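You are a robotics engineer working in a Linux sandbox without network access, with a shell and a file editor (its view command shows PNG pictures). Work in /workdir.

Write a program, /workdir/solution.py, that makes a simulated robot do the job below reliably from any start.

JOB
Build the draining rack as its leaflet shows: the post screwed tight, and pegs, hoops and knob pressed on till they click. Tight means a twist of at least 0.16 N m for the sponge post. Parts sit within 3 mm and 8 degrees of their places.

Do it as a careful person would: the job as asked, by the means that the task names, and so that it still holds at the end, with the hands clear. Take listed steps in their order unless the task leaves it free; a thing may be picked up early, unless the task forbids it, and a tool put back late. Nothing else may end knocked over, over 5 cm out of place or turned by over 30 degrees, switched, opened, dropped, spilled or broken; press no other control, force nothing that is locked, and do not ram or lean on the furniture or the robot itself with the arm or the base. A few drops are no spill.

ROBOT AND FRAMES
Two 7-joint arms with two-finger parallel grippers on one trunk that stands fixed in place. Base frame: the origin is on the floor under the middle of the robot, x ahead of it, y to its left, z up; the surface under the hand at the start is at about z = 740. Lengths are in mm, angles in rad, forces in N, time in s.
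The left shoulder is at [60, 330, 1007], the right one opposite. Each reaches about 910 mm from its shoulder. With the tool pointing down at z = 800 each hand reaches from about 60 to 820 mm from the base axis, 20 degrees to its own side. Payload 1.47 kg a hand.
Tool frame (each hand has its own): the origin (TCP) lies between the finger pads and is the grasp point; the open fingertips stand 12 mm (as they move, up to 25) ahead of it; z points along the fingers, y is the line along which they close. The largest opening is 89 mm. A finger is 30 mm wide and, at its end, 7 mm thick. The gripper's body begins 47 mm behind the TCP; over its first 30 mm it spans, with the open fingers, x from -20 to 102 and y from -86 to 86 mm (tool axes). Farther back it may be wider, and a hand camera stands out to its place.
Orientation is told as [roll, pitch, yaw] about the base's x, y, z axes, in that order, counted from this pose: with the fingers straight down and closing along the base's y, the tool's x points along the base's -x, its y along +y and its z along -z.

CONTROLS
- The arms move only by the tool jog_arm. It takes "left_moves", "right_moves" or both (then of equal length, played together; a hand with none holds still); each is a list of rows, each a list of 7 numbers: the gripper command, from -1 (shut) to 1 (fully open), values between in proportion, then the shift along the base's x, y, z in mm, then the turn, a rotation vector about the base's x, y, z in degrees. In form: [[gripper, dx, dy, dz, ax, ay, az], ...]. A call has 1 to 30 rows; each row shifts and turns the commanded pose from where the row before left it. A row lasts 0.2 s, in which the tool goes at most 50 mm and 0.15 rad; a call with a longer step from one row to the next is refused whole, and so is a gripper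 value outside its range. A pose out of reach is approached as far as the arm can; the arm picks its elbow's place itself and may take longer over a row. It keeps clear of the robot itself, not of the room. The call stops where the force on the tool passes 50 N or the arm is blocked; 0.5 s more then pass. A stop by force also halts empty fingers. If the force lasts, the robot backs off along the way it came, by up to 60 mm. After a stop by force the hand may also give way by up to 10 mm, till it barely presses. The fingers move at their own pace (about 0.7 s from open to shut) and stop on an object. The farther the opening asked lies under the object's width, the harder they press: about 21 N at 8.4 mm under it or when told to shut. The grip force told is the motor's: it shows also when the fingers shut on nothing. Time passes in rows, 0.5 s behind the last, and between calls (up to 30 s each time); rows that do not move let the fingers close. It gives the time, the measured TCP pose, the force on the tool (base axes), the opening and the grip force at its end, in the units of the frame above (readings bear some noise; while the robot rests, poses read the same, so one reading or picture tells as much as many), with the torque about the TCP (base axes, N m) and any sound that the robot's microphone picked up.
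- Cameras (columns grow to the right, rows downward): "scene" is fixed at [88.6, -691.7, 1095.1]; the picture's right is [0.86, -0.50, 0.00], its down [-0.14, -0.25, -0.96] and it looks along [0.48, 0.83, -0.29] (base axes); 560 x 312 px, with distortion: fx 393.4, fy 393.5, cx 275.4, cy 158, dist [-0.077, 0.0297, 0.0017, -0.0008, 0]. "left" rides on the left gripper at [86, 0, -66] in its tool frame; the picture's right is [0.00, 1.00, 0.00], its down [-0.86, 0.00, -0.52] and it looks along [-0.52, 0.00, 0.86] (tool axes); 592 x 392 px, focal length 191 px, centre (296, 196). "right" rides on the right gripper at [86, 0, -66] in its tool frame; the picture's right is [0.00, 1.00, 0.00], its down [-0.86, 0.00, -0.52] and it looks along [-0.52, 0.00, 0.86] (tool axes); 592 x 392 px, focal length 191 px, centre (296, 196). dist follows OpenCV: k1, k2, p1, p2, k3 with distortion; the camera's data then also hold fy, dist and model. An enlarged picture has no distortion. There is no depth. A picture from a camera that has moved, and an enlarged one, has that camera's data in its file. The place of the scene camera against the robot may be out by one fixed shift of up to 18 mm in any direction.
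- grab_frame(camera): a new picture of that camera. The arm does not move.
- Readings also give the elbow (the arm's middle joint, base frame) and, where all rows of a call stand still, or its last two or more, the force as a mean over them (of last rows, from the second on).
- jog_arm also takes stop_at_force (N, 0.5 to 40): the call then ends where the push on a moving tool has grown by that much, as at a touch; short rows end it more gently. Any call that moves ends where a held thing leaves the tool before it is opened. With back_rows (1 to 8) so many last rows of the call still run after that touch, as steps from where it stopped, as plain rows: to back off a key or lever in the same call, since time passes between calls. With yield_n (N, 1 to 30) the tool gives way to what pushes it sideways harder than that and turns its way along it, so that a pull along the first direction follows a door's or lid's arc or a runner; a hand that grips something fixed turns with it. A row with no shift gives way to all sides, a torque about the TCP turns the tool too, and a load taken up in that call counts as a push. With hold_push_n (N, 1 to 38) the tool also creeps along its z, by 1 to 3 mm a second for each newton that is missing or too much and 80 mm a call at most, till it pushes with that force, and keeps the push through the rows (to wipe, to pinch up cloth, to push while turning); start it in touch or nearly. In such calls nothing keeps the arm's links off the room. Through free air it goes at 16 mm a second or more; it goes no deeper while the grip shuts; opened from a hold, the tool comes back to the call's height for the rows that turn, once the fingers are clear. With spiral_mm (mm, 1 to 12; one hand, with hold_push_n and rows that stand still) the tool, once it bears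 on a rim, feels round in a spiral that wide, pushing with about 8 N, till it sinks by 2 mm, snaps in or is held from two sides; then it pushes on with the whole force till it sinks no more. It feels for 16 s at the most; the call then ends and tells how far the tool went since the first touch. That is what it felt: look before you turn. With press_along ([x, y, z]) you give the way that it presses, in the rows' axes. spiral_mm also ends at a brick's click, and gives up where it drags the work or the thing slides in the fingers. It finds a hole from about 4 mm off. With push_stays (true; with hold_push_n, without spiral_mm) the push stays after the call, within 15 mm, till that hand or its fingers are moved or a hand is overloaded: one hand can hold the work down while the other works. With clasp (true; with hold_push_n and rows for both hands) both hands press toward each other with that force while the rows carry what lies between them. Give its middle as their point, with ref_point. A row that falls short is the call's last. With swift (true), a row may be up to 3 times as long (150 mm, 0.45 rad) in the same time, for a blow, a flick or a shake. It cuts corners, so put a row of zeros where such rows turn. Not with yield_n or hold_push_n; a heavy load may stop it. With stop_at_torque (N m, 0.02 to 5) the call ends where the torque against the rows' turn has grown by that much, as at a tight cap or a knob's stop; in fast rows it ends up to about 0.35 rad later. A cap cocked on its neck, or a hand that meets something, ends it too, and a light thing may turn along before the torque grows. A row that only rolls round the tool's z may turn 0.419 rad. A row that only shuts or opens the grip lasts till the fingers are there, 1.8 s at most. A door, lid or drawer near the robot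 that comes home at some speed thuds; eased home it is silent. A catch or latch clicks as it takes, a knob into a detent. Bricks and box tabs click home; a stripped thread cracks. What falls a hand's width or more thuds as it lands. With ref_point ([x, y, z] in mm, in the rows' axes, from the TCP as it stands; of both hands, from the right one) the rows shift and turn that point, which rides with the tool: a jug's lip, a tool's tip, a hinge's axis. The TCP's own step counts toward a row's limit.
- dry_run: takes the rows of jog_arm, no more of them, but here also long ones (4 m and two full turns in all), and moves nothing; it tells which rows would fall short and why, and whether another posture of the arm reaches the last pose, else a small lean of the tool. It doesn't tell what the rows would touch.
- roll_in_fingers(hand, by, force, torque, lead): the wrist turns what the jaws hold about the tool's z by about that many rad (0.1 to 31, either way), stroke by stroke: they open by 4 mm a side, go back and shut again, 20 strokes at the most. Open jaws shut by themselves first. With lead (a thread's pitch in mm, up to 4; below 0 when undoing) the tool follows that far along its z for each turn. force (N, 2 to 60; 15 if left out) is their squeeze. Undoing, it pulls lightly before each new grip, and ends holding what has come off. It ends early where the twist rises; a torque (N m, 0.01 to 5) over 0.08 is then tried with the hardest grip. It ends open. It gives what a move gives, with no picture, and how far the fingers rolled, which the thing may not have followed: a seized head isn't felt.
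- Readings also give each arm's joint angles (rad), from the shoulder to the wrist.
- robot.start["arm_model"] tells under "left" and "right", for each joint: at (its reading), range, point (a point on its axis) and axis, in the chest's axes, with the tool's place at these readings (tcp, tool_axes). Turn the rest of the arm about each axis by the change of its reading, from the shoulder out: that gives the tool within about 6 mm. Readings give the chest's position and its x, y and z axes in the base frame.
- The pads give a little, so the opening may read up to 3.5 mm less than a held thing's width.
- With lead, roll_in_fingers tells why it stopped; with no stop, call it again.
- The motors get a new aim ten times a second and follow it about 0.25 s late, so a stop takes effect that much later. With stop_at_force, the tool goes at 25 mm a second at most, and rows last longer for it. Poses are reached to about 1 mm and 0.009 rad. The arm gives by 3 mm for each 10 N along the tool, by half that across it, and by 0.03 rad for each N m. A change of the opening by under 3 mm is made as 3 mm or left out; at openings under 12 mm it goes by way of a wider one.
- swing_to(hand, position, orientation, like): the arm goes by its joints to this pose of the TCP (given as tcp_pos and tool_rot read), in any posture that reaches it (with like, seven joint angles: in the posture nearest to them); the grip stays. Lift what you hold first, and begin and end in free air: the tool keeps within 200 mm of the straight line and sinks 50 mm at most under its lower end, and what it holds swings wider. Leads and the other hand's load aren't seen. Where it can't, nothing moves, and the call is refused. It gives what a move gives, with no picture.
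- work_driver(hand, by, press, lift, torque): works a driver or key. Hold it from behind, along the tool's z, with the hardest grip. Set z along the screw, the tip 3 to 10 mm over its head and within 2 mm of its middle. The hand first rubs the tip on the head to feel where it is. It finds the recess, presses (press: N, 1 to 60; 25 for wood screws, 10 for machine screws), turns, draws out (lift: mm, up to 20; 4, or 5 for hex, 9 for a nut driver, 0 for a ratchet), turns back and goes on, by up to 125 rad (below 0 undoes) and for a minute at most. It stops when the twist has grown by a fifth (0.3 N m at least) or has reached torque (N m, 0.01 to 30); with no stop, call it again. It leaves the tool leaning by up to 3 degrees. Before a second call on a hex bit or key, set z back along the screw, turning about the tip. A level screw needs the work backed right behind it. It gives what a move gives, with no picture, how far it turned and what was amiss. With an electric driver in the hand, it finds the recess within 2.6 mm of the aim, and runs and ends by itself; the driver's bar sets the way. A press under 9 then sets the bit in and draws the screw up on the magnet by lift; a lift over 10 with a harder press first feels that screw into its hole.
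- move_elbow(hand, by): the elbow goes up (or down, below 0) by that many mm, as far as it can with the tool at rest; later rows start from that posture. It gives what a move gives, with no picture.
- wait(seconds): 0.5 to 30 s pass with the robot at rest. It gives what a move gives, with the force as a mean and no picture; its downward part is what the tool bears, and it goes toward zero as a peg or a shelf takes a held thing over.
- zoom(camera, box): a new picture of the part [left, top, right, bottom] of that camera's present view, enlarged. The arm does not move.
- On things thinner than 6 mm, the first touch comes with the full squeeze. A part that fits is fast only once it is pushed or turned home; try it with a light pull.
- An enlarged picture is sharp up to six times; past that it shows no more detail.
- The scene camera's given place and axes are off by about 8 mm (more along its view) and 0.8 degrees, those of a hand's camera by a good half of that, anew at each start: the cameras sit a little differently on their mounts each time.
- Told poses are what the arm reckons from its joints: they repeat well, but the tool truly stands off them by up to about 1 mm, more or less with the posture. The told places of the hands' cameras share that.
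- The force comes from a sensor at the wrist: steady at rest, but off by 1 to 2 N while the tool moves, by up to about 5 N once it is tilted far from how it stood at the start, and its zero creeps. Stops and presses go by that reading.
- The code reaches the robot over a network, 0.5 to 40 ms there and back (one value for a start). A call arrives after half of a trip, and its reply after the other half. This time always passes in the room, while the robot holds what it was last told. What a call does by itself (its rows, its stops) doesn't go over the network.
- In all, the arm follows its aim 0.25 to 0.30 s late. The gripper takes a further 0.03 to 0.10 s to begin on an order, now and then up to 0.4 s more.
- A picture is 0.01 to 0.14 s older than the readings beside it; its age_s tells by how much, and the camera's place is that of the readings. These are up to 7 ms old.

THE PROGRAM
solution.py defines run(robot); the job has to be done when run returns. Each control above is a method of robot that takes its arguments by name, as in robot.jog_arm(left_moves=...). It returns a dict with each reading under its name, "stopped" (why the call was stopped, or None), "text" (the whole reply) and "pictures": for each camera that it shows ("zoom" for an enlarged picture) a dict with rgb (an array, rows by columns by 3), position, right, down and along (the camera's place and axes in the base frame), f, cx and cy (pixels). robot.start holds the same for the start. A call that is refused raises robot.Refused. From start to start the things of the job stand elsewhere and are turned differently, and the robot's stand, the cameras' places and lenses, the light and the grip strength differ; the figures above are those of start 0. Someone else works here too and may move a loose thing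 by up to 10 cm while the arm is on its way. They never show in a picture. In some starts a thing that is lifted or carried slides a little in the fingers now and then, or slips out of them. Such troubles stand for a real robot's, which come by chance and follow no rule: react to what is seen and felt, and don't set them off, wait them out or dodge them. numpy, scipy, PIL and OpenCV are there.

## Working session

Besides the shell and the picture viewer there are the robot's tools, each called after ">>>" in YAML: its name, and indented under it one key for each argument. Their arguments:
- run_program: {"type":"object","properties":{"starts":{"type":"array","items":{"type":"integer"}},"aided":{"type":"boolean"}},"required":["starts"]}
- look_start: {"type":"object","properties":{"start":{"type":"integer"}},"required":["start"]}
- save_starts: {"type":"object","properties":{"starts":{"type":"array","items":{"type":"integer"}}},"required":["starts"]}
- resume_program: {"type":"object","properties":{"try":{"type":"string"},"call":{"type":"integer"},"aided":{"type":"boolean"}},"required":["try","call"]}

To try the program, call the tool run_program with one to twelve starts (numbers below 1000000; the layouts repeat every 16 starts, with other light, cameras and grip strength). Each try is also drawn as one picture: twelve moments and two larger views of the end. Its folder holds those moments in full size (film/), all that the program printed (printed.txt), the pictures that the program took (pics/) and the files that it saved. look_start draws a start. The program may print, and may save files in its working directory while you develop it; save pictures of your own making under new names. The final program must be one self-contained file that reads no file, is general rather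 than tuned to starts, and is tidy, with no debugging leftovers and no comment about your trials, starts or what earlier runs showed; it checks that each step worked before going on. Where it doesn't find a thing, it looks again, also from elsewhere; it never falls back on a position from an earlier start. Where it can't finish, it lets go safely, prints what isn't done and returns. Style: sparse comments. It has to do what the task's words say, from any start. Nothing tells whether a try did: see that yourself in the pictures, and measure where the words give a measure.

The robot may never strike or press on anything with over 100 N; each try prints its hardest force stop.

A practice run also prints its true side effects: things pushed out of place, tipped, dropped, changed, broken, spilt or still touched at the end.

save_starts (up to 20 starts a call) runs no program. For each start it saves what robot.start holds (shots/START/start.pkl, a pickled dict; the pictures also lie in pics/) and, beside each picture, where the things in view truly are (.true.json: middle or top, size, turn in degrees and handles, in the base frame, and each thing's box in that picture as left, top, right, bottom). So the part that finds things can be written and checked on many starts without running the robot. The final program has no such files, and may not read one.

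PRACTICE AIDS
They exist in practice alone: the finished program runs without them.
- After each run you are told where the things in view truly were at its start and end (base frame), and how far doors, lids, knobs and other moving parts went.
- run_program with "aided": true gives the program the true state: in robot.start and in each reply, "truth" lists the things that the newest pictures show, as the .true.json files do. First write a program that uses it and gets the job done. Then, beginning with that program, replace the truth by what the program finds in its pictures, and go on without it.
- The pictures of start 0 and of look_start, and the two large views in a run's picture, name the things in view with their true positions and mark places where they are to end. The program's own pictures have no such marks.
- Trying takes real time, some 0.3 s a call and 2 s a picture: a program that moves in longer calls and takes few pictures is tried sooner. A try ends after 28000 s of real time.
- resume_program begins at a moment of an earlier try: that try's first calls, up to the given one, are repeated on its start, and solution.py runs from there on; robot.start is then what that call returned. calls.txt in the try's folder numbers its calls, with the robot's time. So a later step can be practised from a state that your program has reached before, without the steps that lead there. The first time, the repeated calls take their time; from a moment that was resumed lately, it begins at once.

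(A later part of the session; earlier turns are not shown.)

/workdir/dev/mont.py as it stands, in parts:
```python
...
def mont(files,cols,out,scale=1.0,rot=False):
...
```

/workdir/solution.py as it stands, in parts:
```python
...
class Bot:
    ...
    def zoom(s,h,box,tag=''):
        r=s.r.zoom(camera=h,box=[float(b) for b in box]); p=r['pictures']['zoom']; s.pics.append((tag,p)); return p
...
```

```bash
cd /workdir; cat dev/ik1.py; cat dev/mont.py; cat solution.py | tail -80; ls shots/0 shots/0/pics; cat shots/0/pics/*scene*.true.json | head -60
```

```text
import pickle, numpy as np
from scipy.spatial.transform import Rotation as Rot
am,log=pickle.load(open('runs/008_start0/log.pkl','rb')); m=am['right']
at=np.array(m['at']); pt=np.array(m['point'])+[0,0,1007]; ax=np.array(m['axis']); ax/=np.linalg.norm(ax,axis=1)[:,None]
tcp=np.array(m['tcp'])+[0,0,1007]; TA=np.array(m['tool_axes']).T
def fk(q):
    R=np.eye(3); t=np.zeros(3); A=[];P=[]
    for i in range(7):
        A.append(R@ax[i]); P.append(R@pt[i]+t)
        Q=Rot.from_rotvec(ax[i]*(q[i]-at[i])).as_matrix(); t=t+R@(pt[i]-Q@pt[i]); R=R@Q
    return R@tcp+t,R@TA,np.array(A),np.array(P)
def step(q,p,R):
    for _ in range(6):
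        c,Rc,A,P=fk(q); J=np.vstack([np.cross(A,c-P).T/300,A.T]); e=np.r_[(p-c)/300,Rot.from_matrix(R@Rc.T).as_rotvec()]
        q=q+J.T@np.linalg.solve(J@J.T+1e-3*np.eye(6),e)
    return q
q=at.copy()
for W,qt in log:
    for p,R in W: q=step(q,p,R)
    print(q.round(2),np.round(qt,2),fk(q)[3][4].round(),fk(np.array(qt))[3][4].round(),(fk(np.array(qt))[0]-W[-1][0]).round(1)); q=np.array(qt)
import sys, cv2, numpy as np, glob
def mont(files,cols,out,scale=1.0,rot=False):
    ims=[]
    for f in files:
        im=cv2.imread(f) if isinstance(f,str) else f
        if rot: im=cv2.rotate(im,cv2.ROTATE_180)
        im=cv2.resize(im,None,fx=scale,fy=scale,interpolation=cv2.INTER_AREA if scale<1 else cv2.INTER_CUBIC)
        if isinstance(f,str): cv2.putText(im,f.split('/')[-1][:-4],(3,14),0,0.5,(255,255,255),1)
        ims.append(im)
    H=max(i.shape[0] for i in ims); W=max(i.shape[1] for i in ims)
    ims=[cv2.copyMakeBorder(i,0,H-i.shape[0],0,W-i.shape[1],0) for i in ims]
    while len(ims)%cols: ims.append(ims[0]*0)
    cv2.imwrite(out,np.vstack([np.hstack(ims[i:i+cols]) for i in range(0,len(ims),cols)]))
if __name__=='__main__':
    run=glob.glob(f'/workdir/runs/{sys.argv[1]}*')[0]; cols=int(sys.argv[2]); sc=float(sys.argv[3])
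    fs=[]
    for a in sys.argv[4:]:
        lo,_,hi=a.partition('-')
        for i in range(int(lo),int(hi or lo)+1): fs+=sorted(glob.glob(f'{run}/pics/{i:03d}_*.png'))
    mont(fs,cols,'/tmp/m.png',abs(sc),sc<0)
        return s.zoom(h,[u-w/2,v-hh/2,u+w/2,v+hh/2],tag)
    def look(s,h,P,dist,elev,az,g=None):
        "camera looks at P from dist, along azimuth az, elev below the horizon"
        R=rot(Z,az)@rot(Y,elev-58.9)@R0
        along=R@np.array([-0.517,0,0.856])
        p=np.array(P)-along*dist-R@np.array([86,0,-66.])
        return s.move(h,p,R,g)
def proj(c,P):
    d=np.array(P,float)-c['position']; z=d@c['along']
    return c['cx']+c['f']*(d@c['right'])/z, c['cy']+c['f']*(d@c['down'])/z
def T(R,p):
    M=np.eye(4); M[:3,:3]=R; M[:3,3]=p; return M
def brief(b,h,r,tag):
    extra=[l for l in r['text'].split('\n') if not l.startswith(('left_','right_','chest','t:','left joints','right joints'))]
    print(tag,'t',r['t'],r[h+'_tcp_pos'],'F',r[h+'_contact_force'],'M',r[h+'_ft_torque'],'w',r[h+'_grip_width'],r[h+'_finger_force'],extra)
def swing(b,h,M,like=None):
    k={} if like is None else dict(like=like)
    r=b.call('swing_to',hand=h,position=[float(v) for v in M[:3,3]],orientation=[float(v) for v in R2rpy(M[:3,:3])],**k); return r
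def go(b,h,M,dz=0,**k): return b.move(h,M[:3,3]+[0,0,dz],M[:3,:3],**k)
def grip(b,h,w):
    b.grip[h]=float(np.clip(w/44.5-1,-1,1)); return b.call('jog_arm',**{h+'_moves':[[b.grip[h],0,0,0,0,0,0]]})
def up(M,dz): return T(M[:3,:3],M[:3,3]+[0,0,dz])
def grasp(alpha,at,pad,side=1):
    a=np.radians(alpha); z=np.array([np.sin(a),0,-np.cos(a)]); x=side*np.array([np.cos(a),0,np.sin(a)])
    R=np.array([x,np.cross(z,x),z]).T; return T(R,np.array(at)-R@np.array(pad))
BASE=T(rot(Z,-91.84),[637.1,5.6,740])
def onbase(x,y,z,yaw): return T(rot(Z,yaw),(BASE@[x,y,z,1])[:3])
def descend(b,h,n,d,tag,fmax=30):
    for i in range(n):
        r=b.call('jog_arm',**{h+'_moves':[[b.grip[h],0,0,-d,0,0,0]]}); brief(b,h,r,tag)
        if abs(r[h+'_contact_force'][2])>fmax: break
def snap(b,h,P,w=160):
    b.zoom_at(h,P,w)
def scene(b,P,w=100):
    c=b.r.start['pictures']['scene']; u,v=proj(c,P); b.r.zoom(camera='scene',box=[float(u-w/2),float(v-w*.28),float(u+w/2),float(v+w*.28)])
def press(b,h,d,f,tag,step=2):
    n=int(np.ceil(d/step))
    r=b.call('jog_arm',**{h+'_moves':[[b.grip[h],0,0,-d/n,0,0,0]]*n},stop_at_force=f); brief(b,h,r,tag); return r
def take(b,h,M,w,sw=True):
    if sw: swing(b,h,up(M,200))
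    else: go(b,h,M,200)
    grip(b,h,w); go(b,h,M,30); go(b,h,M,0,step=10); go(b,h,M,0)
    brief(b,h,grip(b,h,0),'shut'); go(b,h,M,20,step=10); go(b,h,M,200)
def split(R):
    z=R[:,2]; a=np.cross(-Z,z); s=np.linalg.norm(a); w=a/max(s,1e-9)*np.arctan2(s,-z[2])
    Q=Rot.from_rotvec(w).as_matrix().T@R@R0; return np.array([w[0],w[1],np.arctan2(Q[1,0],Q[0,0])])
def join(v): return Rot.from_rotvec([v[0],v[1],0]).as_matrix()@rot(Z,np.degrees(v[2]))@R0
def swing(b,h,M):
    p,R=b.pose(h); a=split(R); c=split(M[:3,:3])
    for v in (a,c):
        if h=='right' and v[2]>.7: v[2]-=2*np.pi
        if h=='left' and v[2]<-.7: v[2]+=2*np.pi
    n=int(np.ceil(max(np.linalg.norm(M[:3,3]-p)/45,np.linalg.norm(c-a)/.14,1)))
    Rs=[join(a+(c-a)*k/n) for k in range(n+1)]
    rows=[[b.grip[h],*map(float,(M[:3,3]-p)/n),*map(float,Rot.from_matrix(Rs[k+1]@Rs[k].T).as_rotvec(degrees=True))] for k in range(n)]
    for i in range(0,n,30):
        r=b.call('jog_arm',**{h+'_moves':rows[i:i+30]})
        if r['stopped']: print(r['stopped'])
def run(robot):
    b=Bot(robot); h='right'; b.grip[h]=40/44.5-1; b.grip['left']=-1.
    def scene():
        r=robot.zoom(camera='scene',box=[330,150,400,200]); print([(t['name'],t['centre'],t['yaw']) for t in r.get('truth',{'things':[]})['things']] if isinstance(r.get('truth'),dict) else r.get('truth'))
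    scene()
    P=np.array([681.5,-93.3,761]); G=grasp(37,[0,0,0],[-7,0,25],-1)
    for k in range(2):
        M=T(rot(Z,35),P)@G
        swing(b,h,up(M,180)) if k==0 else go(b,h,M,3)
        grip(b,h,44); go(b,h,M,15 if k==0 else 2); go(b,h,M,0,step=5)
        brief(b,h,grip(b,h,0),'shut'); scene()
        r0=b.call('wait',seconds=.5)
        for i in range(10):
            ref=[float(v) for v in P-b.pose(h)[0]]
            r=b.call('jog_arm',right_moves=[[-1,0,0,0,0,0,-2]]*2+[[-1,0,0,0,0,0,0]]*2,ref_point=ref)
            F=np.array(r['right_contact_force'])-r0['right_contact_force']; m=np.array(r['right_ft_torque'])-r0['right_ft_torque']
            tq=m[2]+np.cross(b.pose(h)[0]-P,F)[2]/1000
            print(r['right_tool_rot'][2],'twist %.3f'%tq,m.round(2),F.round(1),r['left_contact_force'],r['right_grip_width'],r.get('heard'))
            if tq>.36: break
        brief(b,h,grip(b,h,44),'open'); scene()
        if tq>.36: break
    go(b,h,T(b.pose(h)[1],b.pose(h)[0]),180)
shots/0:
pics
start.pkl

shots/0/pics:
000_left.json
000_left.png
000_left.true.json
000_right.json
000_right.png
000_right.true.json
000_scene.json
000_scene.png
000_scene.true.json
{"time_s": 0.0, "things": [{"name": "draining rack base", "centre": [637.0, 6.0, 752.0], "size": [280.0, 164.0, 24.0], "yaw": -92.0, "tilt": 0, "foot_top_z": [740.0, 764.0], "box": [271, 161, 395, 214]}, {"name": "peg tip", "centre": [421.0, 197.0, 750.0], "size": [19.0, 19.0, 21.0], "yaw": 54.0, "tilt": 0, "foot_top_z": [740.0, 761.0], "box": [211, 171, 218, 180]}, {"name": "peg tip", "centre": [519.0, 69.0, 750.0], "size": [19.0, 19.0, 21.0], "yaw": -105.0, "tilt": 0, "foot_top_z": [740.0, 761.0], "box": [268, 179, 276, 190]}, {"name": "peg tip", "centre": [498.0, 203.0, 750.0], "size": [19.0, 19.0, 21.0], "yaw": -26.0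, "tilt": 0, "foot_top_z": [740.0, 761.0], "box": [237, 166, 245, 174]}, {"name": "peg tip", "centre": [523.0, 363.0, 750.0], "size": [19.0, 19.0, 21.0], "yaw": -176.0, "tilt": 0, "foot_top_z": [740.0, 761.0], "box": [223, 149, 229, 157]}, {"name": "cutlery beaker", "centre": [660.0, -231.0, 780.0], "size": [58.0, 58.0, 80.0], "yaw": -94.0, "tilt": 0, "foot_top_z": [740.0, 820.0], "box": [395, 180, 431, 231]}, {"name": "cutlery divider", "centre": [514.0, -248.0, 788.0], "size": [50.0, 50.0, 96.0], "yaw": -19.0, "tilt": 0, "foot_top_z": [740.0, 836.0], "box": [344, 194, 375, 254]}, {"name": "sponge dish", "centre": [572.0, -330.0, 747.0], "size": [60.0, 60.0, 15.0], "yaw": 80.0, "tilt": 0, "foot_top_z": [740.0, 755.0], "box": [399, 242, 439, 270]}, {"name": "brush hanger", "centre": [501.0, -29.0, 747.0], "size": [47.0, 47.0, 14.0], "yaw": -171.0, "tilt": 0, "foot_top_z": [740.0, 754.0], "box": [276, 194, 298, 208]}, {"name": "plate hoop", "centre": [552.0, 277.0, 779.0], "size": [19.0, 89.0, 78.0], "yaw": -119.0, "tilt": 0, "foot_top_z": [740.0, 818.0], "box": [232, 137, 263, 164]}, {"name": "plate hoop", "centre": [675.0, 321.0, 779.0], "size": [19.0, 89.0, 78.0], "yaw": -112.0, "tilt": 0, "foot_top_z": [740.0, 818.0], "box": [263, 128, 291, 154]}, {"name": "plate hoop", "centre": [674.0, 258.0, 779.0], "size": [19.0, 89.0, 78.0], "yaw": -106.0, "tilt": 0, "foot_top_z": [740.0, 818.0], "box": [272, 132, 301, 160]}, {"name": "plate hoop", "centre": [632.0, 200.0, 779.0], "size": [19.0, 89.0, 78.0], "yaw": -84.0, "tilt": 0, "foot_top_z": [740.0, 818.0], "box": [271, 138, 298, 169]}, {"name": "cup peg", "centre": [833.0, 269.0, 750.0], "size": [27.0, 27.0, 82.0], "yaw": 43.0, "tilt": 97, "foot_top_z": [729.0, 771.0]}, {"name": "cup peg", "centre": [427.0, 68.0, 750.0], "size":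 [27.0, 27.0, 82.0], "yaw": -108.0, "tilt": 97, "foot_top_z": [729.0, 771.0], "box": [218, 181, 254, 198]}, {"name": "cup peg", "centre": [412.0, 286.0, 750.0], "size": [27.0, 27.0, 82.0], "yaw": -177.0, "tilt": 98, "foot_top_z": [731.0, 769.0], "box": [184, 157, 215, 172]}]}
```

```bash
cd /workdir; python3 - <<'E'
import sys; sys.path.insert(0,'dev')
from mont import mont
mont([f'shots/{i}/pics/000_scene.png' for i in range(16)],4,'/tmp/m.png',0.85)
mont(['start0/pics/000_scene.png','start0/pics/000_left.png','start0/pics/000_right.png'],2,'/tmp/m2.png',1.5)
E
python3 dev/mont.py 004 5 0.6 0-29; cp /tmp/m.png /tmp/m3.png; python3 - <<'E'
import sys; sys.path.insert(0,'/workdir/dev')
from mont import mont
mont([f'/workdir/shots/{i}/pics/000_scene.png' for i in range(16)],4,'/tmp/m.png',0.85)
E
```

```text
(no output)
```

View /tmp/m.png

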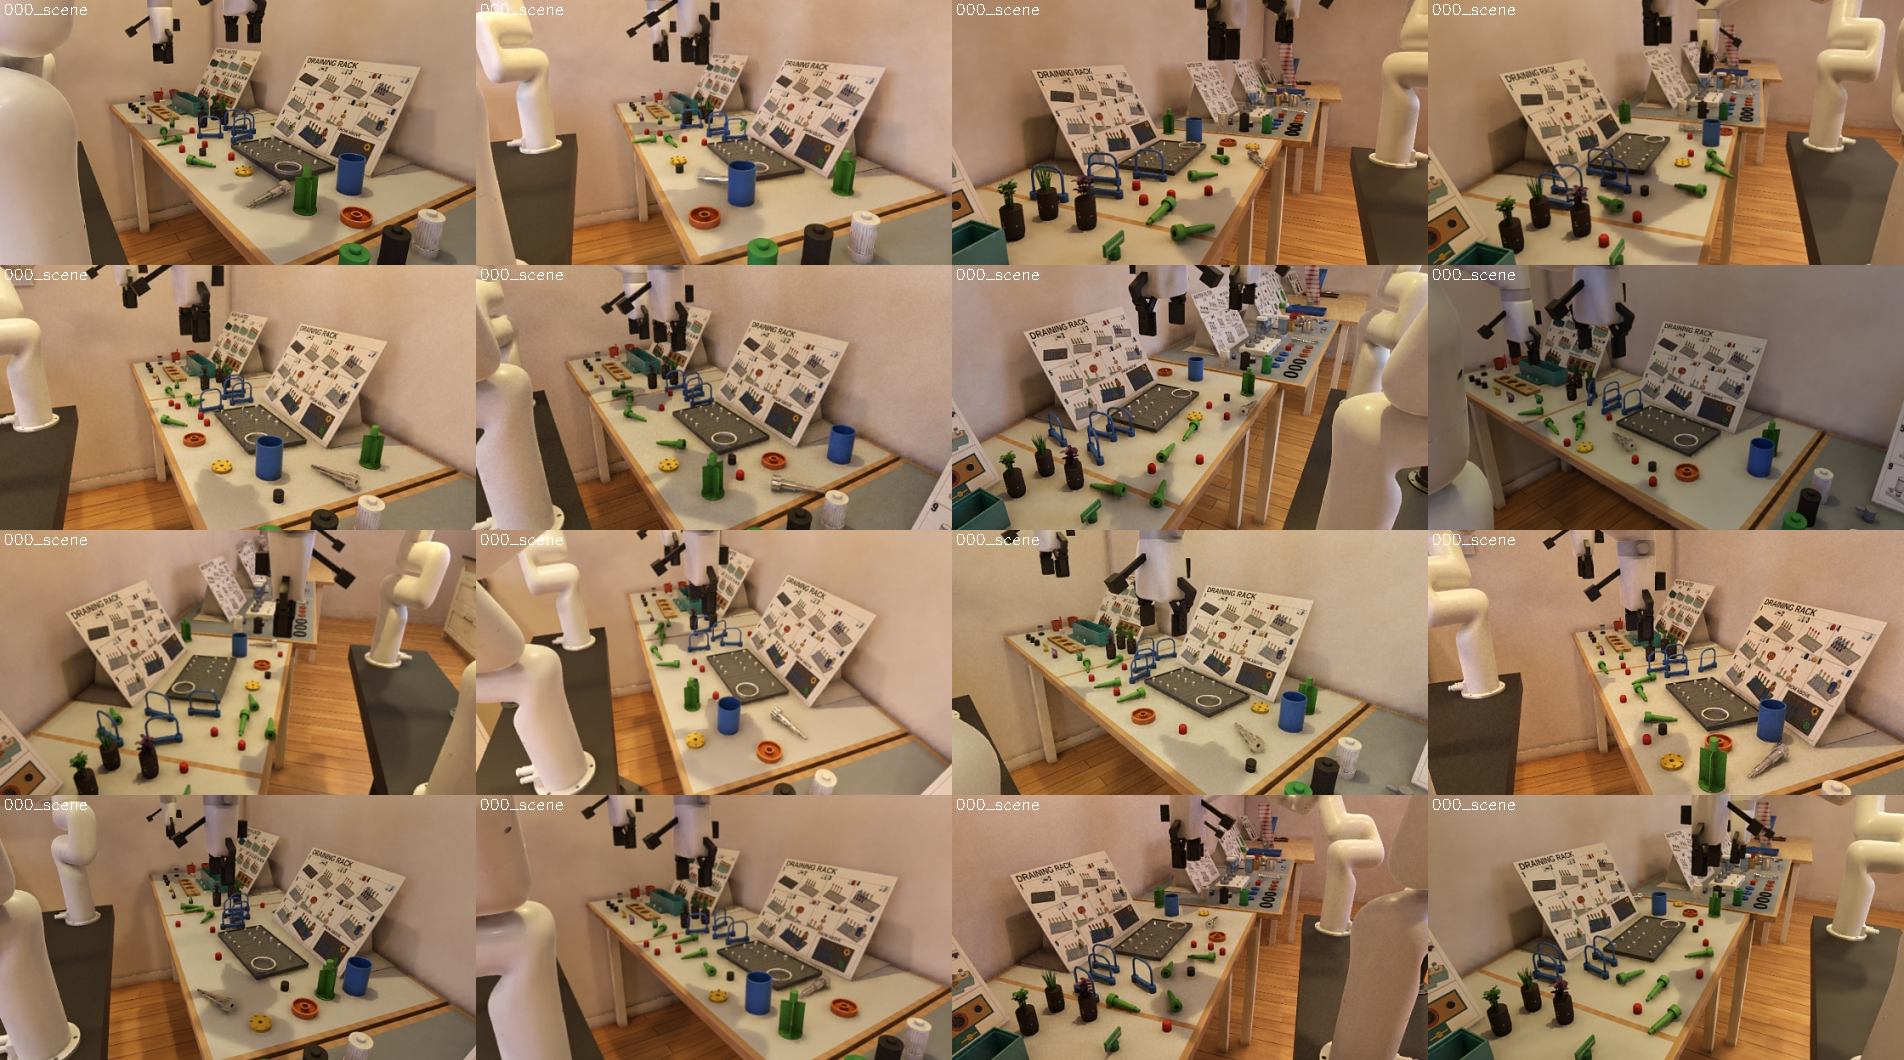

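View /tmp/m2.png

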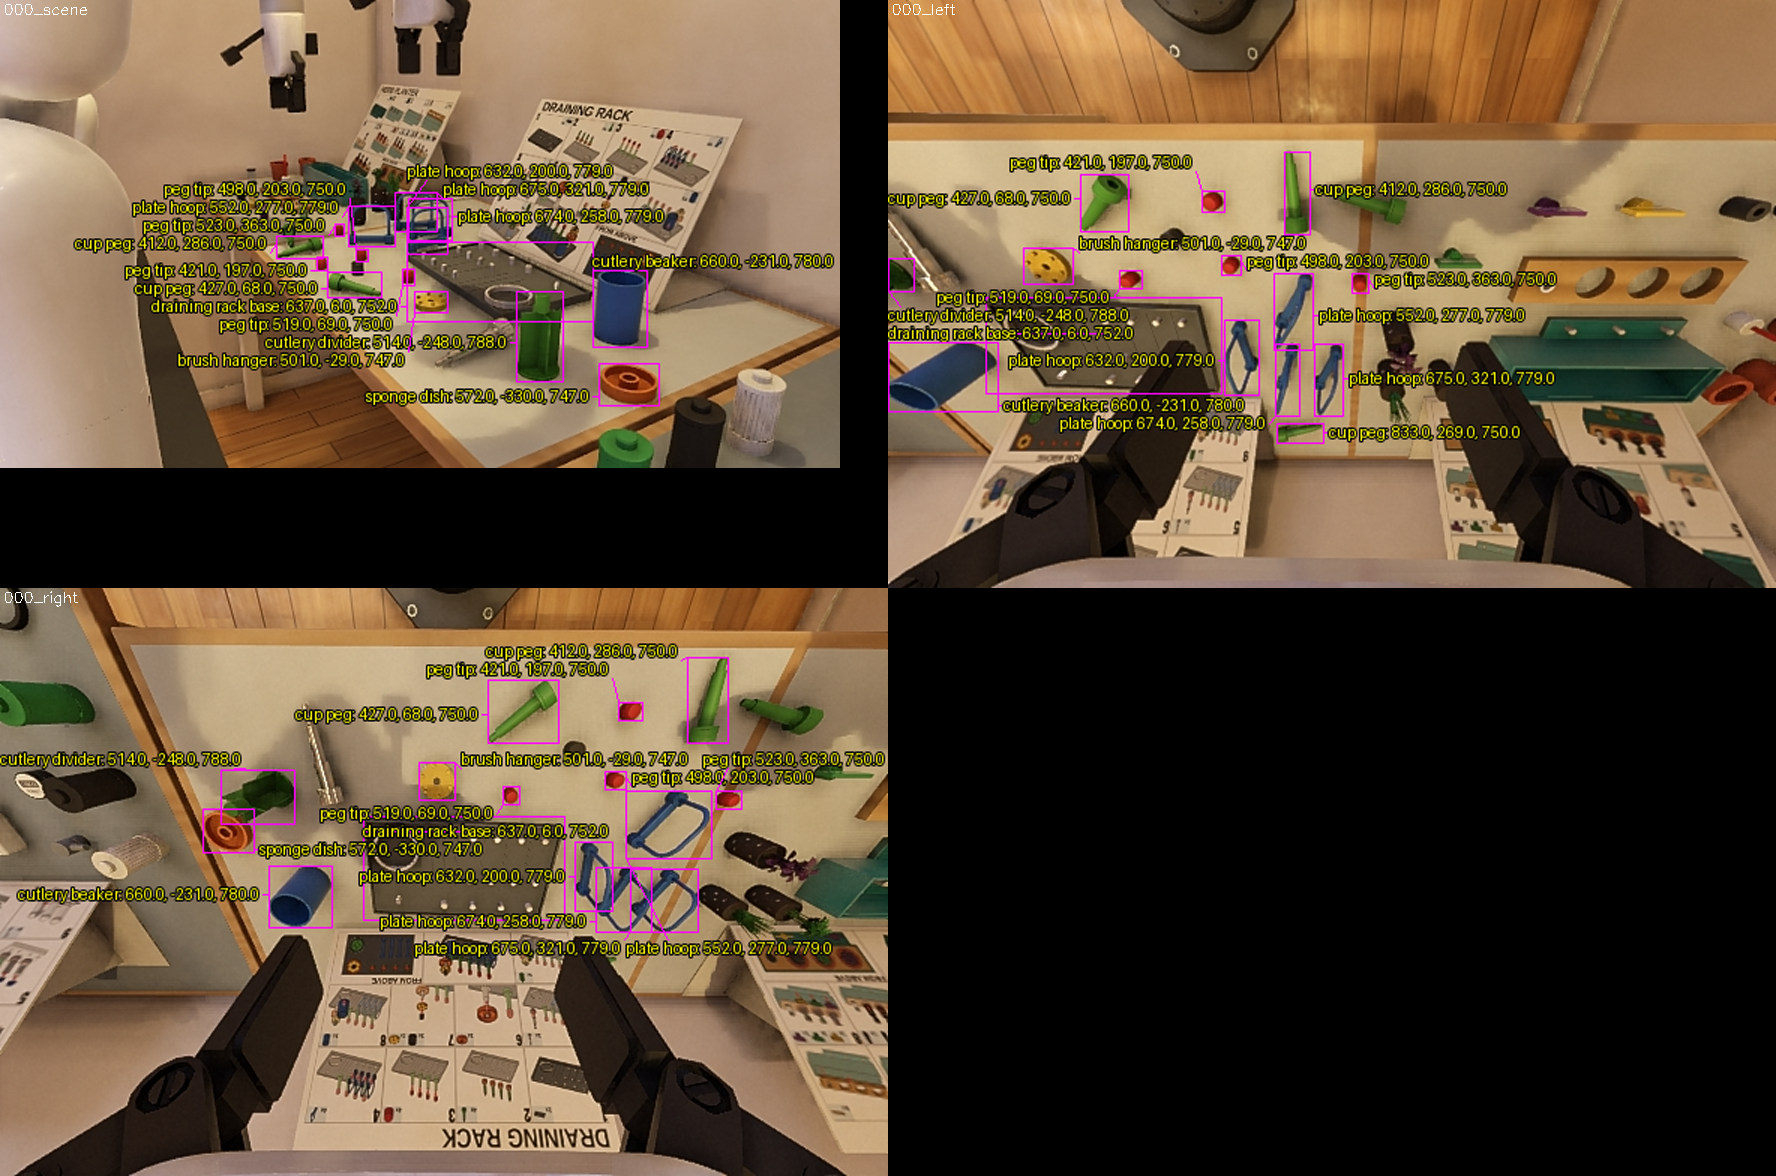

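View /tmp/m3.png

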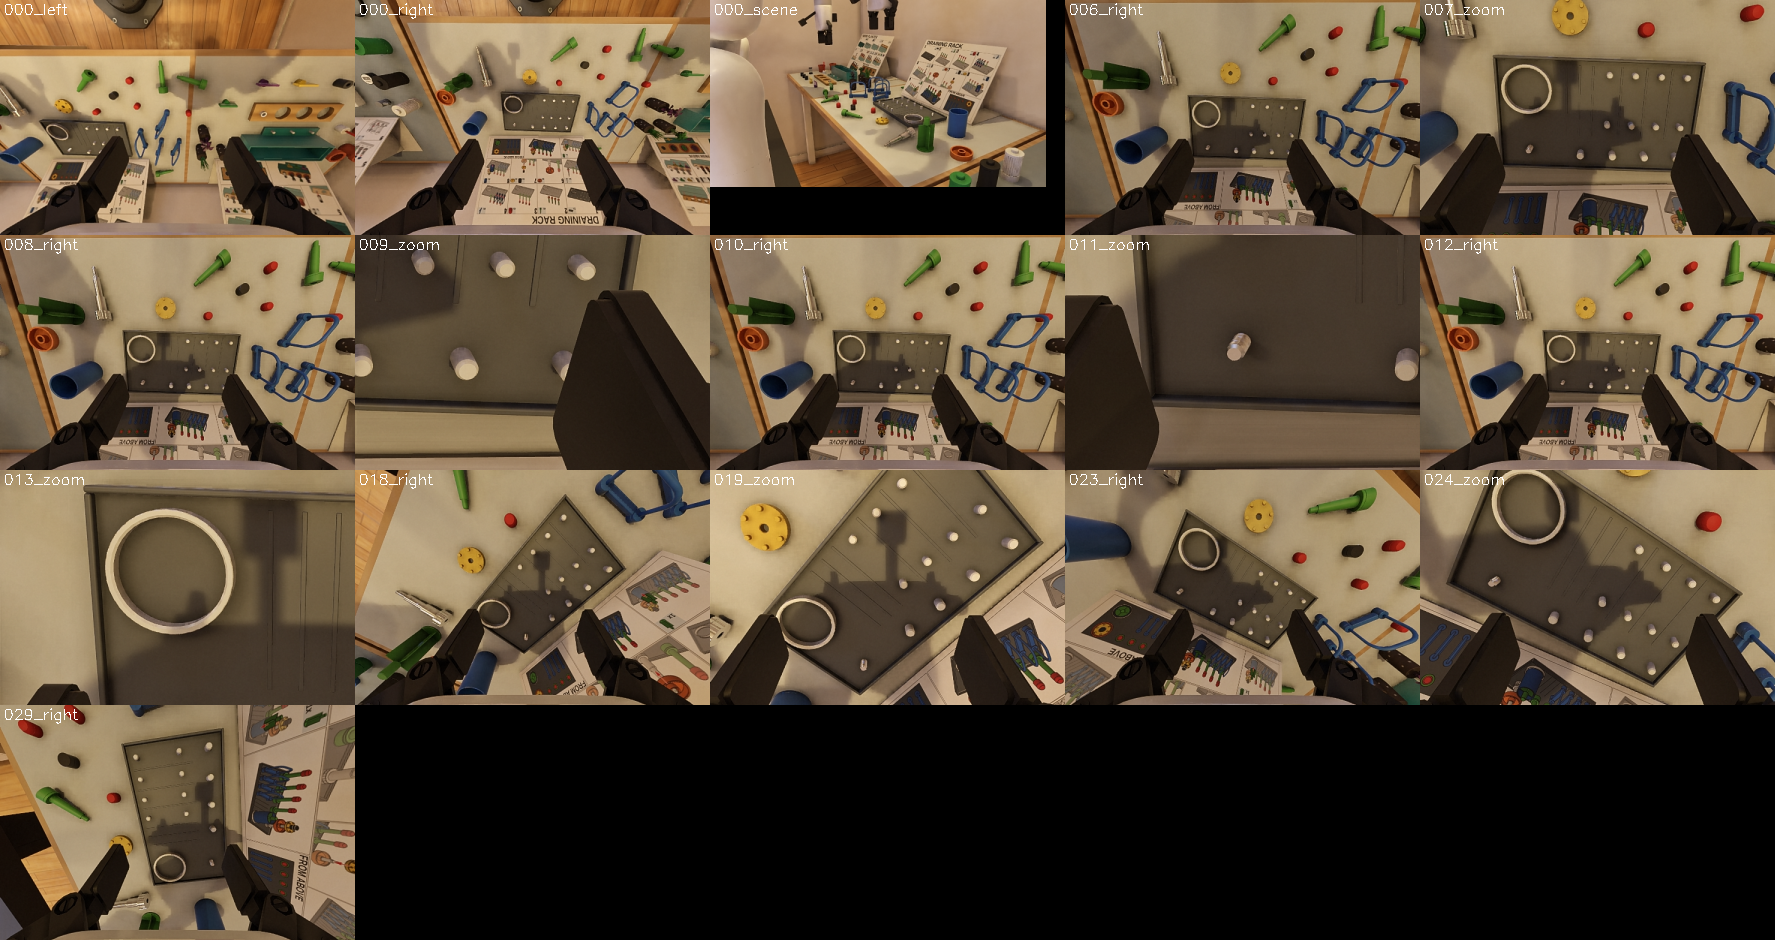

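```bash
cd /workdir; python3 - <<'E'
import pickle,numpy as np
np.set_printoptions(precision=2,suppress=True,linewidth=170)
s=pickle.load(open('shots/0/start.pkl','rb'))
print([k for k in s])
for h in ('left','right'):
    m=s['arm_model'][h]
    for k in m: print(h,k,np.array(m[k]).tolist())
for i in range(16):
    s=pickle.load(open(f'shots/{i}/start.pkl','rb'))
    print(i,s['left_tcp_pos'],s['left_joint angles'],'|',s['right_tcp_pos'],s['right_joint angles'],s['chest position'])
E
cat runs/012_start0/calls.txt | tail -5; grep -i -c . runs/012_start0/calls.txt
```

```text
['stopped', 'text', 't', 'left_tcp_pos', 'left_tool_rot', 'left_contact_force', 'left_ft_torque', 'left_grip_width', 'left_finger_force', 'left_joint angles', 'left_elbow', 'right_tcp_pos', 'right_tool_rot', 'right_contact_force', 'right_ft_torque', 'right_grip_width', 'right_finger_force', 'right_joint angles', 'right_elbow', 'chest position', 'chest axes', 'pictures', 'arm_model']
left at [1.3165, -0.86062, -0.96185, 2.25689, -0.67335, 1.49383, -2.51484]
left range [[-3.05433, 3.05433], [-2.02458, 2.05949], [-3.05433, 3.05433], [-0.05236, 3.15905], [-3.05433, 3.05433], [-1.65806, 3.10669], [-3.05433, 3.05433]]
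left point [[60.0, 330.0, 0.0], [60.0, 330.0, 0.0], [4.1, 545.0, 191.0], [50.7, 536.9, 213.8], [359.5, 373.1, 247.7], [359.5, 373.1, 247.7], [421.0, 328.6, 150.6]]
left axis [[0.0, 0.0, -1.0], [0.9678, 0.2516, 0.0], [0.1907, -0.7338, -0.652], [0.419, 0.6615, -0.6219], [-0.8077, 0.5845, 0.0775], [0.5862, 0.8102, -0.0003], [0.0007, -0.0001, 1.0]]
left slides [False, False, False, False, False, False, False]
left tcp [420.9, 328.6, 0.8]
left tool_axes [[-1.0, -0.0004, 0.0007], [-0.0004, 1.0, 0.0001], [-0.0007, 0.0001, -1.0]]
right at [0.26023, 0.22497, 0.41294, 1.46939, -0.09058, 1.46433, -2.46912]
right range [[-3.05433, 3.05433], [-2.02458, 2.05949], [-3.05433, 3.05433], [-0.05236, 3.15905], [-3.05433, 3.05433], [-1.65806, 3.10669], [-3.05433, 3.05433]]
right point [[60.0, -330.0, 0.0], [60.0, -330.0, 0.0], [123.2, -313.2, 285.6], [163.0, -280.8, 274.9], [440.0, -68.7, 315.8], [440.0, -68.7, 315.8], [499.5, -21.3, 218.9]]
right axis [[0.0, 0.0, 1.0], [-0.2573, 0.9663, 0.0], [0.2156, 0.0574, 0.9748], [-0.6138, 0.7844, 0.0895], [0.7774, 0.6202, -0.1047], [-0.6237, 0.7817, -0.0004], [0.0016, 0.0007, -1.0]]
right slides [False, False, False, False, False, False, False]
right tcp [499.8, -21.2, 69.1]
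right tool_axes [[-1.0, -0.001, -0.0016], [-0.001, 1.0, 0.0007], [0.0016, 0.0007, -1.0]]
0 [420.9, 328.6, 1007.7] [1.316, -0.86, -0.962, 2.257, -0.674, 1.494, -2.515] | [499.6, -21.2, 1076.0] [0.26, 0.225, 0.414, 1.47, -0.091, 1.464, -2.47] [0.0, 0.2, 1006.9]
1 [465.7, 310.3, 1014.2] [0.897, -0.339, -0.747, 2.15, -0.239, 1.253, -2.885] | [457.8, -70.7, 1027.2] [0.485, -0.012, 0.091, 1.881, 0.002, 1.274, -2.564] [-0.3, 0.0, 1007.1]
2 [444.5, 127.8, 1042.9] [1.042, -0.176, -0.513, 1.986, -0.089, 1.309, -2.583] | [368.6, -132.6, 1082.4] [1.052, -0.414, -0.382, 2.08, -0.152, 1.45, -2.423] [0.0, -0.2, 1007.0]
3 [504.8, 85.7, 1086.5] [0.126, 0.113, 0.408, 1.573, -0.047, 1.466, -2.606] | [454.5, -283.1, 986.3] [1.306, -0.536, -1.011, 2.225, -0.473, 1.257, -2.623] [-0.0, -0.3, 1006.9]
4 [366.5, 282.0, 1086.1] [1.11, -0.766, -0.616, 2.19, -0.414, 1.613, -2.522] | [447.7, -117.4, 1046.9] [0.696, -0.129, -0.183, 1.95, -0.024, 1.318, -2.62] [0.0, -0.0, 1007.0]
5 [448.9, 113.1, 989.8] [0.527, -0.094, -0.017, 2.08, -0.002, 1.157, -2.63] | [403.9, -225.6, 1029.9] [1.311, -0.628, -0.789, 2.232, -0.436, 1.401, -2.436] [-0.0, -0.1, 1007.1]
6 [423.9, 254.4, 1086.9] [0.981, -0.452, -0.6, 2.044, -0.253, 1.487, -2.69] | [386.5, -63.1, 1082.7] [0.656, -0.192, 0.026, 1.915, 0.005, 1.419, -2.459] [-0.1, 0.1, 1006.9]
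7 [455.2, 183.4, 978.7] [0.613, -0.171, -0.243, 2.187, -0.045, 1.122, -2.749] | [434.6, -159.3, 1066.9] [1.491, -0.396, -0.878, 1.984, -0.305, 1.424, -2.442] [-0.1, 0.1, 1007.0]
8 [395.0, 242.3, 1049.6] [1.419, -0.777, -0.815, 2.204, -0.538, 1.536, -2.349] | [386.3, -65.7, 1075.2] [0.653, -0.201, 0.026, 1.944, 0.003, 1.398, -2.464] [0.0, 0.0, 1007.0]
9 [429.1, 173.7, 1072.8] [1.292, -0.379, -0.733, 2.005, -0.255, 1.429, -2.51] | [413.5, -207.9, 1051.4] [1.337, -0.552, -0.782, 2.136, -0.382, 1.428, -2.449] [0.1, -0.0, 1007.0]
10 [388.4, 251.0, 1087.6] [1.042, -0.599, -0.576, 2.131, -0.311, 1.532, -2.58] | [451.7, -101.8, 1006.2] [0.529, -0.077, 0.0, 2.014, 0.0, 1.204, -2.613] [-0.1, -0.1, 1007.1]
11 [394.8, 241.7, 1087.5] [1.049, -0.56, -0.578, 2.112, -0.295, 1.518, -2.58] | [456.0, -77.6, 985.2] [0.466, -0.012, 0.101, 2.002, 0.002, 1.152, -2.576] [0.0, -0.1, 1007.0]
12 [457.9, 658.9, 989.5] [-0.635, 0.141, -0.059, 1.805, 0.009, 1.196, 2.445] | [459.8, -188.8, 1012.4] [1.768, -0.607, -1.155, 2.068, -0.562, 1.381, -2.332] [-0.1, 0.1, 1006.8]
13 [374.1, 115.9, 1083.9] [1.059, -0.363, -0.375, 2.04, -0.131, 1.442, -2.419] | [421.3, -192.1, 1027.6] [1.41, -0.517, -0.853, 2.164, -0.391, 1.353, -2.424] [0.2, -0.1, 1006.9]
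14 [445.5, 127.5, 1047.6] [0.712, -0.152, -0.213, 1.969, -0.031, 1.323, -2.63] | [577.7, -322.9, 977.9] [1.974, -0.789, -1.552, 1.77, -0.798, 1.443, -2.581] [0.0, -0.1, 1007.0]
15 [434.4, 160.1, 1029.5] [0.693, -0.236, -0.241, 2.101, -0.058, 1.269, -2.665] | [444.6, -243.4, 979.5] [1.604, -0.756, -1.108, 2.229, -0.677, 1.365, -2.346] [-0.1, 0.1, 1007.0]
93 232.8 s jog_arm
94 234.1 s jog_arm
95 235.5 s jog_arm
96 235.5 s zoom
97 236.8 s jog_arm
97
```

```bash
mkdir -p /workdir/src; cd /workdir/src
cat > a_math.py <<'E'
"""Builds the draining rack. Lengths are in mm; poses are 4x4 matrices in the robot's base frame."""
from dataclasses import dataclass, field

import cv2
import numpy as np
from scipy.optimize import least_squares
from scipy.spatial.transform import Rotation

TABLE = 740.0
X, Y, Z = np.eye(3)
DOWN = np.diag([-1.0, 1.0, -1.0])
inv = np.linalg.inv
norm = np.linalg.norm


class Trouble(Exception):
    """A step did not work out."""


# ---------------------------------------------------------------- poses

def frame(rotation, position):
    rotation = np.asarray(rotation, float)
    pose = np.zeros(rotation.shape[:-2] + (4, 4))
    pose[..., :3, :3], pose[..., :3, 3], pose[..., 3, 3] = rotation, position, 1
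    return pose


def shift(x=0.0, y=0.0, z=0.0):
    return frame(np.eye(3), (x, y, z))


def spin(vector):
    return Rotation.from_rotvec(vector).as_matrix()


def turn(axis, degrees):
    return frame(spin(np.multiply.outer(np.radians(degrees), axis)), 0)


def nudge(six):
    return frame(spin(six[3:]), six[:3])


def apply(pose, points):
    return points @ np.swapaxes(pose[..., :3, :3], -1, -2) + (pose[..., None, :3, 3] if np.ndim(points) > 1 else pose[..., :3, 3])


def unit(vector):
    return vector / np.maximum(norm(vector, axis=-1, keepdims=True), 1e-9)


def turn_between(a, b):
    return Rotation.from_matrix(b[..., :3, :3] @ np.swapaxes(a[..., :3, :3], -1, -2)).as_rotvec()


def angle_between(a, b):
    return np.degrees(np.arccos(np.clip(np.sum(a * b, -1), -1, 1)))


def wrap(angle, period=2 * np.pi):
    return (angle + period / 2) % period - period / 2


def split(pose):
    """A tool pose as position, lean from straight down (two numbers) and twist."""
    along = pose[..., :3, 2]
    axis = np.cross(-Z, along)
    lean = unit(axis) * np.arctan2(norm(axis, axis=-1), -along[..., 2])[..., None]
    rest = spin(-lean) @ pose[..., :3, :3] @ DOWN
    twist = np.arctan2(rest[..., 1, 0], rest[..., 0, 0])
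    return np.concatenate([pose[..., :3, 3], lean[..., :2], twist[..., None]], -1)


def join(six):
    flat = np.reshape(six, (-1, 6))
    rotation = spin(flat[:, 3:] * [1, 1, 0]) @ spin(flat[:, 3:] * Z) @ DOWN
    return frame(rotation, flat[:, :3]).reshape(np.shape(six)[:-1] + (4, 4))


E
cat > c_arm.py <<'E'
# ---------------------------------------------------------------- the arms

ROW_SHIFT, ROW_TURN = 46.0, 0.14
LENS = frame(np.array([[0, 1, 0], [-0.856, 0, -0.517], [-0.517, 0, 0.856]]).T, (86, 0, -66))


class Arm:
    def __init__(self, robot, readings, side):
        self.robot, self.readings, self.side = robot, readings, side
        self.outward = 1 if side == "left" else -1
        model = robot.start["arm_model"][side]
        chest = frame(np.array(readings["chest axes"]).T, readings["chest position"])
        self.zero, self.limits = np.array(model["at"]), np.array(model["range"])
        self.pivots = apply(chest, np.array(model["point"]))
        self.axes = unit(np.array(model["axis"]) @ chest[:3, :3].T)
        self.tool = chest @ frame(np.array(model["tool_axes"]).T, model["tcp"])
        self.asked = 89.0
        self.mount = np.zeros(6)
        self.heard = ""

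    def read(self, name):
        return np.array(self.readings[f"{self.side}_{name}"], float)

    @property
    def pose(self):
        return frame(Rotation.from_euler("xyz", self.read("tool_rot")).as_matrix() @ DOWN, self.read("tcp_pos"))

    @property
    def opening(self):
        return float(self.read("grip_width"))

    def forward(self, joints):
        """Tool pose, joint axes and joint places for a batch of joint angles."""
        chain, axes, pivots = np.tile(np.eye(4), (len(joints), 1, 1)), [], []
        for axis, pivot, angle in zip(self.axes, self.pivots, (joints - self.zero).T):
            axes.append(chain[:, :3, :3] @ axis)
            pivots.append(apply(chain, pivot))
            rotation = spin(np.outer(angle, axis))
            chain = chain @ frame(rotation, pivot - rotation @ pivot)
        return chain @ self.tool, np.stack(axes, 1), np.stack(pivots, 1)

    def follow(self, paths, joints):
        """Joint angles at the ends of a batch of paths, and the least room (rad) left to a joint's limit."""
        joints = np.broadcast_to(joints, (len(paths), 7)).copy()
        room = np.full(len(paths), np.inf)
        for step in range(paths.shape[1]):
            goal = paths[:, step]
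            for _ in range(3):
                pose, axes, pivots = self.forward(joints)
                error = np.hstack([(goal - pose)[:, :3, 3] / 300, turn_between(pose, goal)])
                jacobian = np.dstack([np.cross(axes, pose[:, None, :3, 3] - pivots) / 300, axes])
                gain = jacobian.transpose(0, 2, 1) @ jacobian + 1e-3 * np.eye(6)
                joints += np.clip((jacobian @ np.linalg.solve(gain, error[..., None]))[..., 0], -0.5, 0.5)
            if step >= paths.shape[1] // 4:
                left = np.minimum(joints - self.limits[:, 0], self.limits[:, 1] - joints).min(1)
                stretch = (647 - norm(pivots[:, 4] - pivots[:, 0], axis=1)) / 60
                room = np.minimum(room, np.where(norm(error, axis=1) > 0.02, -1, np.minimum(left, stretch)))
        return joints, room

    def course(self, start, goals, joints):
        """The change from a pose to goal poses, twisting the way round that the last joint allows."""
        a, b = split(start), split(goals)
        change = b - a
        bearing = [np.arctan2(*(apply(p, -150 * Z) - self.pivots[0])[..., 1::-1].T) for p in (start, goals)]
        roll = joints[..., 6] * self.outward
        change[..., 5] = wrap(roll + change[..., 5] - bearing[1] + bearing[0]) - roll + bearing[1] - bearing[0]
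        return a, change

    def reaches(self, goals, start=None, joints=None):
        if start is None:
            start, joints = self.pose, self.read("joint angles")
        a, change = self.course(start, goals, joints)
        return self.follow(join(a[..., None, :] + change[:, None] * np.linspace(0, 1, 11)[1:, None]), joints)

    def line(self, goal, rows=1):
        a, change = self.course(self.pose, goal, self.read("joint angles"))
        angle = np.hypot(norm(change[3:5]), change[5])
        rows = int(np.ceil(max(rows, norm(change[:3]) / ROW_SHIFT, 1.1 * angle / ROW_TURN)))
        return join(a + change * np.linspace(0, 1, rows + 1)[:, None])

    def rows(self, path):
        steps = np.hstack([np.diff(path[:, :3, 3], axis=0), np.degrees(turn_between(path[:-1], path[1:]))])
        return [[self.asked / 44.5 - 1, *step] for step in steps.tolist()]

    def call(self, name, **arguments):
        try:
            reply = getattr(self.robot, name)(**arguments)
        except self.robot.Refused as refusal:
            raise Trouble(f"{name} was refused: {refusal}") from None
        self.readings.update(reply)
        self.heard += str(reply.get("heard") or "")
        return reply

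    def jog(self, rows, **options):
        """Plays rows and tells why they were stopped, if they were."""
        for first in range(0, len(rows), 30):
            stopped = self.call("jog_arm", **{f"{self.side}_moves": rows[first:first + 30]}, **options)["stopped"]
            if stopped:
                return stopped
        return None

    def move(self, goal, rows=1, **options):
        return self.jog(self.rows(self.line(goal, rows)), **options)

    def grip(self, opening):
        self.asked = float(np.clip(opening, 0, 89))
        self.move(self.pose)


def move_both(arms, goals):
    count = max(len(arm.line(goal)) - 1 for arm, goal in zip(arms, goals))
    rows = {f"{arm.side}_moves": arm.rows(arm.line(goal, count)) for arm, goal in zip(arms, goals)}
    for first in range(0, count, 30):
        if arms[0].call("jog_arm", **{name: moves[first:first + 30] for name, moves in rows.items()})["stopped"]:
            return


E
cat > /workdir/dev/collect.py <<'E'
import pickle, time
def run(robot):
    t0=time.time(); print('wall',t0)
    rd=dict(robot.start); arms=[Arm(robot,rd,s) for s in ('left','right')]; log=[]
    def keep(tag,a,p): log.append(dict(tag=tag,side=a.side,pic=p,tool=a.pose,opening=a.opening,q=a.read('joint angles')))
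    for a in arms: keep('start',a,robot.start['pictures'][a.side])
    keep('scene',a,robot.start['pictures']['scene'])
    for k,(x,tilt,yl,yr) in enumerate([(420,10,110,-340),(630,20,110,-340),(630,20,340,-110),(420,10,340,-110)]):
        goals=[join(np.array([x,y,1000,0,-np.radians(tilt),np.pi])) for y in (yl,yr)]
        move_both(arms,goals)
        for a,g in zip(arms,goals):
            e=norm(a.pose[:3,3]-g[:3,3])
            if e>4: print('miss',k,a.side,e,rd['stopped'])
            keep('survey',a,robot.grab_frame(camera=a.side)['pictures'][a.side])
            if k==2: keep('fingers',a,robot.zoom(camera=a.side,box=[156,190,436,376])['pictures']['zoom'])
    tr=robot.start['truth']; tr=tr['things'] if isinstance(tr,dict) else tr
    c=np.array([t['centre'] for t in tr if 'base' in t['name']][0],float)
    park={a.side:join(np.array([330,430*a.outward,1000,0,0,np.pi])) for a in arms}
    arms[0].move(park['left'])
    rng=np.random.default_rng(0)
    for a in arms[::-1]:
        for tw in (180,100,30,260):
            six=np.array([[0,0,0,np.radians(u),np.radians(v),np.radians(tw+d)*-a.outward] for u in (-30,-15,0,15,30) for v in (0,-15,-30,-40) for d in (-15,0,15)])
            G=join(six); L=G@LENS; d=unit(L[:,:3,2]-.2*L[:,:3,1])
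            G[:,:3,3]=c-d*240-L[:,:3,3]
            q,room=a.reaches(G)
            ok=(room>.2)&(G[:,2,3]>885)&(G[:,0,3]<c[0]+60)&(d[:,2]<-.6)
            if not ok.any(): print('none',a.side,tw); continue
            i=np.argmax(np.where(ok,-d[:,2]+.1*np.minimum(room,.5),-9))
            st=a.move(G[i]); print(a.side,tw,np.degrees(six[i,3:]).round(),'err %.1f'%norm(a.pose[:3,3]-G[i,:3,3]),'dq %.2f'%abs(q[i]-a.read('joint angles')).max(),st or '') if st or abs(q[i]-a.read('joint angles')).max()>.15 else 0
            keep('calib',a,robot.zoom(camera=a.side,box=[131,45,461,264])['pictures']['zoom'])
        if a.side=='right': a.move(park['right'])
    pickle.dump(dict(log=log,truth=tr,start={k:v for k,v in robot.start.items() if k!='pictures'}),open('log.pkl','wb'))
    print('wall',time.time(),time.time()-t0,'sim',rd['t'])
E
cd /workdir; cat src/a_math.py src/c_arm.py dev/collect.py > solution.py; python3 - <<'E'
import pickle,numpy as np,types,time
exec(open('/workdir/solution.py').read())
np.set_printoptions(precision=2,suppress=True,linewidth=170)
for st in (0,12):
    r=types.SimpleNamespace(start=pickle.load(open(f'/workdir/shots/{st}/start.pkl','rb')))
    for s,y in (('left',110),('right',-340)):
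        a=Arm(r,dict(r.start),s)
        G=join(np.array([[420,y,1000,0,-.17,np.pi],[630,y,1000,0,-.35,np.pi],[800,y,800,0,0,np.pi],[420,y,1000,0,0,1],[420,y,1000,0,0,-1]]))
        t=time.time(); q,room=a.reaches(G); print(st,s,room,time.time()-t); print(q); print(G[1,:3,2], len(a.line(G[0])), np.abs(np.array(a.rows(a.line(G[0])))).max(0))
E
```

```text
0 left [ 0.83  0.98 -1.    0.9  -0.02] 0.01042628288269043
[[ 0.9  -0.3  -0.28  2.28 -0.21  1.02  0.73]
 [ 1.32  0.41 -1.06  1.77  0.31  0.85  0.19]
 [ 3.23 -0.89 -2.84  0.69 -0.27  1.08  0.49]
 [ 1.49 -0.28 -0.86  2.13 -0.23  1.21 -1.4 ]
 [ 2.02 -0.68 -1.18  2.1  -0.63  1.39 -3.07]]
[ 0.34  0.   -0.94] 26 [1.   0.04 8.74 0.31 1.19 0.39 7.2 ]
0 right [ 0.68  1.18 -1.    0.83  0.67] 0.009163379669189453
[[-0.27 -0.54  0.2   2.48  0.14  1.03 -0.15]
 [-0.03  0.08  0.01  1.97  0.01  0.74 -0.03]
 [ 0.01  1.37 -0.15  0.33  0.15  1.44 -0.04]
 [-0.34 -0.41  0.27  2.33  0.11  1.21  2.01]
 [-0.12 -0.39  0.08  2.33  0.03  1.2  -2.2 ]]
[ 0.34  0.   -0.94] 26 [ 1.    3.18 12.75  3.04  1.2   0.38  7.2 ]
12 left [ 0.76  1.05 -1.    0.86  0.47] 0.010992050170898438
[[ 0.16 -0.31  0.39  2.28  0.04  1.01  0.53]
 [-0.04  0.26  0.5   1.76 -0.35  0.86  0.62]
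 [ 0.19  1.24  0.24  0.55 -0.26  1.4   0.33]
 [ 0.3  -0.18  0.23  2.14  0.05  1.18 -1.63]
 [-0.08 -0.22  0.58  2.14  0.13  1.19  2.58]]
[ 0.34  0.   -0.94] 26 [ 1.    1.52 21.96  0.42  1.19  0.39  7.2 ]
12 right [ 0.69  1.09 -1.    0.79  0.87] 0.008950948715209961
[[ 0.66 -0.65 -0.58  2.47 -0.41  1.1   0.32]
 [ 1.24  0.3  -1.36  1.96  0.45  0.8  -0.32]
 [ 2.97 -1.1  -2.81  0.82 -0.32  1.19  0.12]
 [ 0.43 -0.43 -0.39  2.33 -0.17  1.22  2.27]
 [ 1.16 -0.75 -0.92  2.29 -0.58  1.4  -1.64]]
[ 0.34  0.   -0.94] 26 [1.   1.59 6.05 0.5  1.19 0.39 7.2 ]
```

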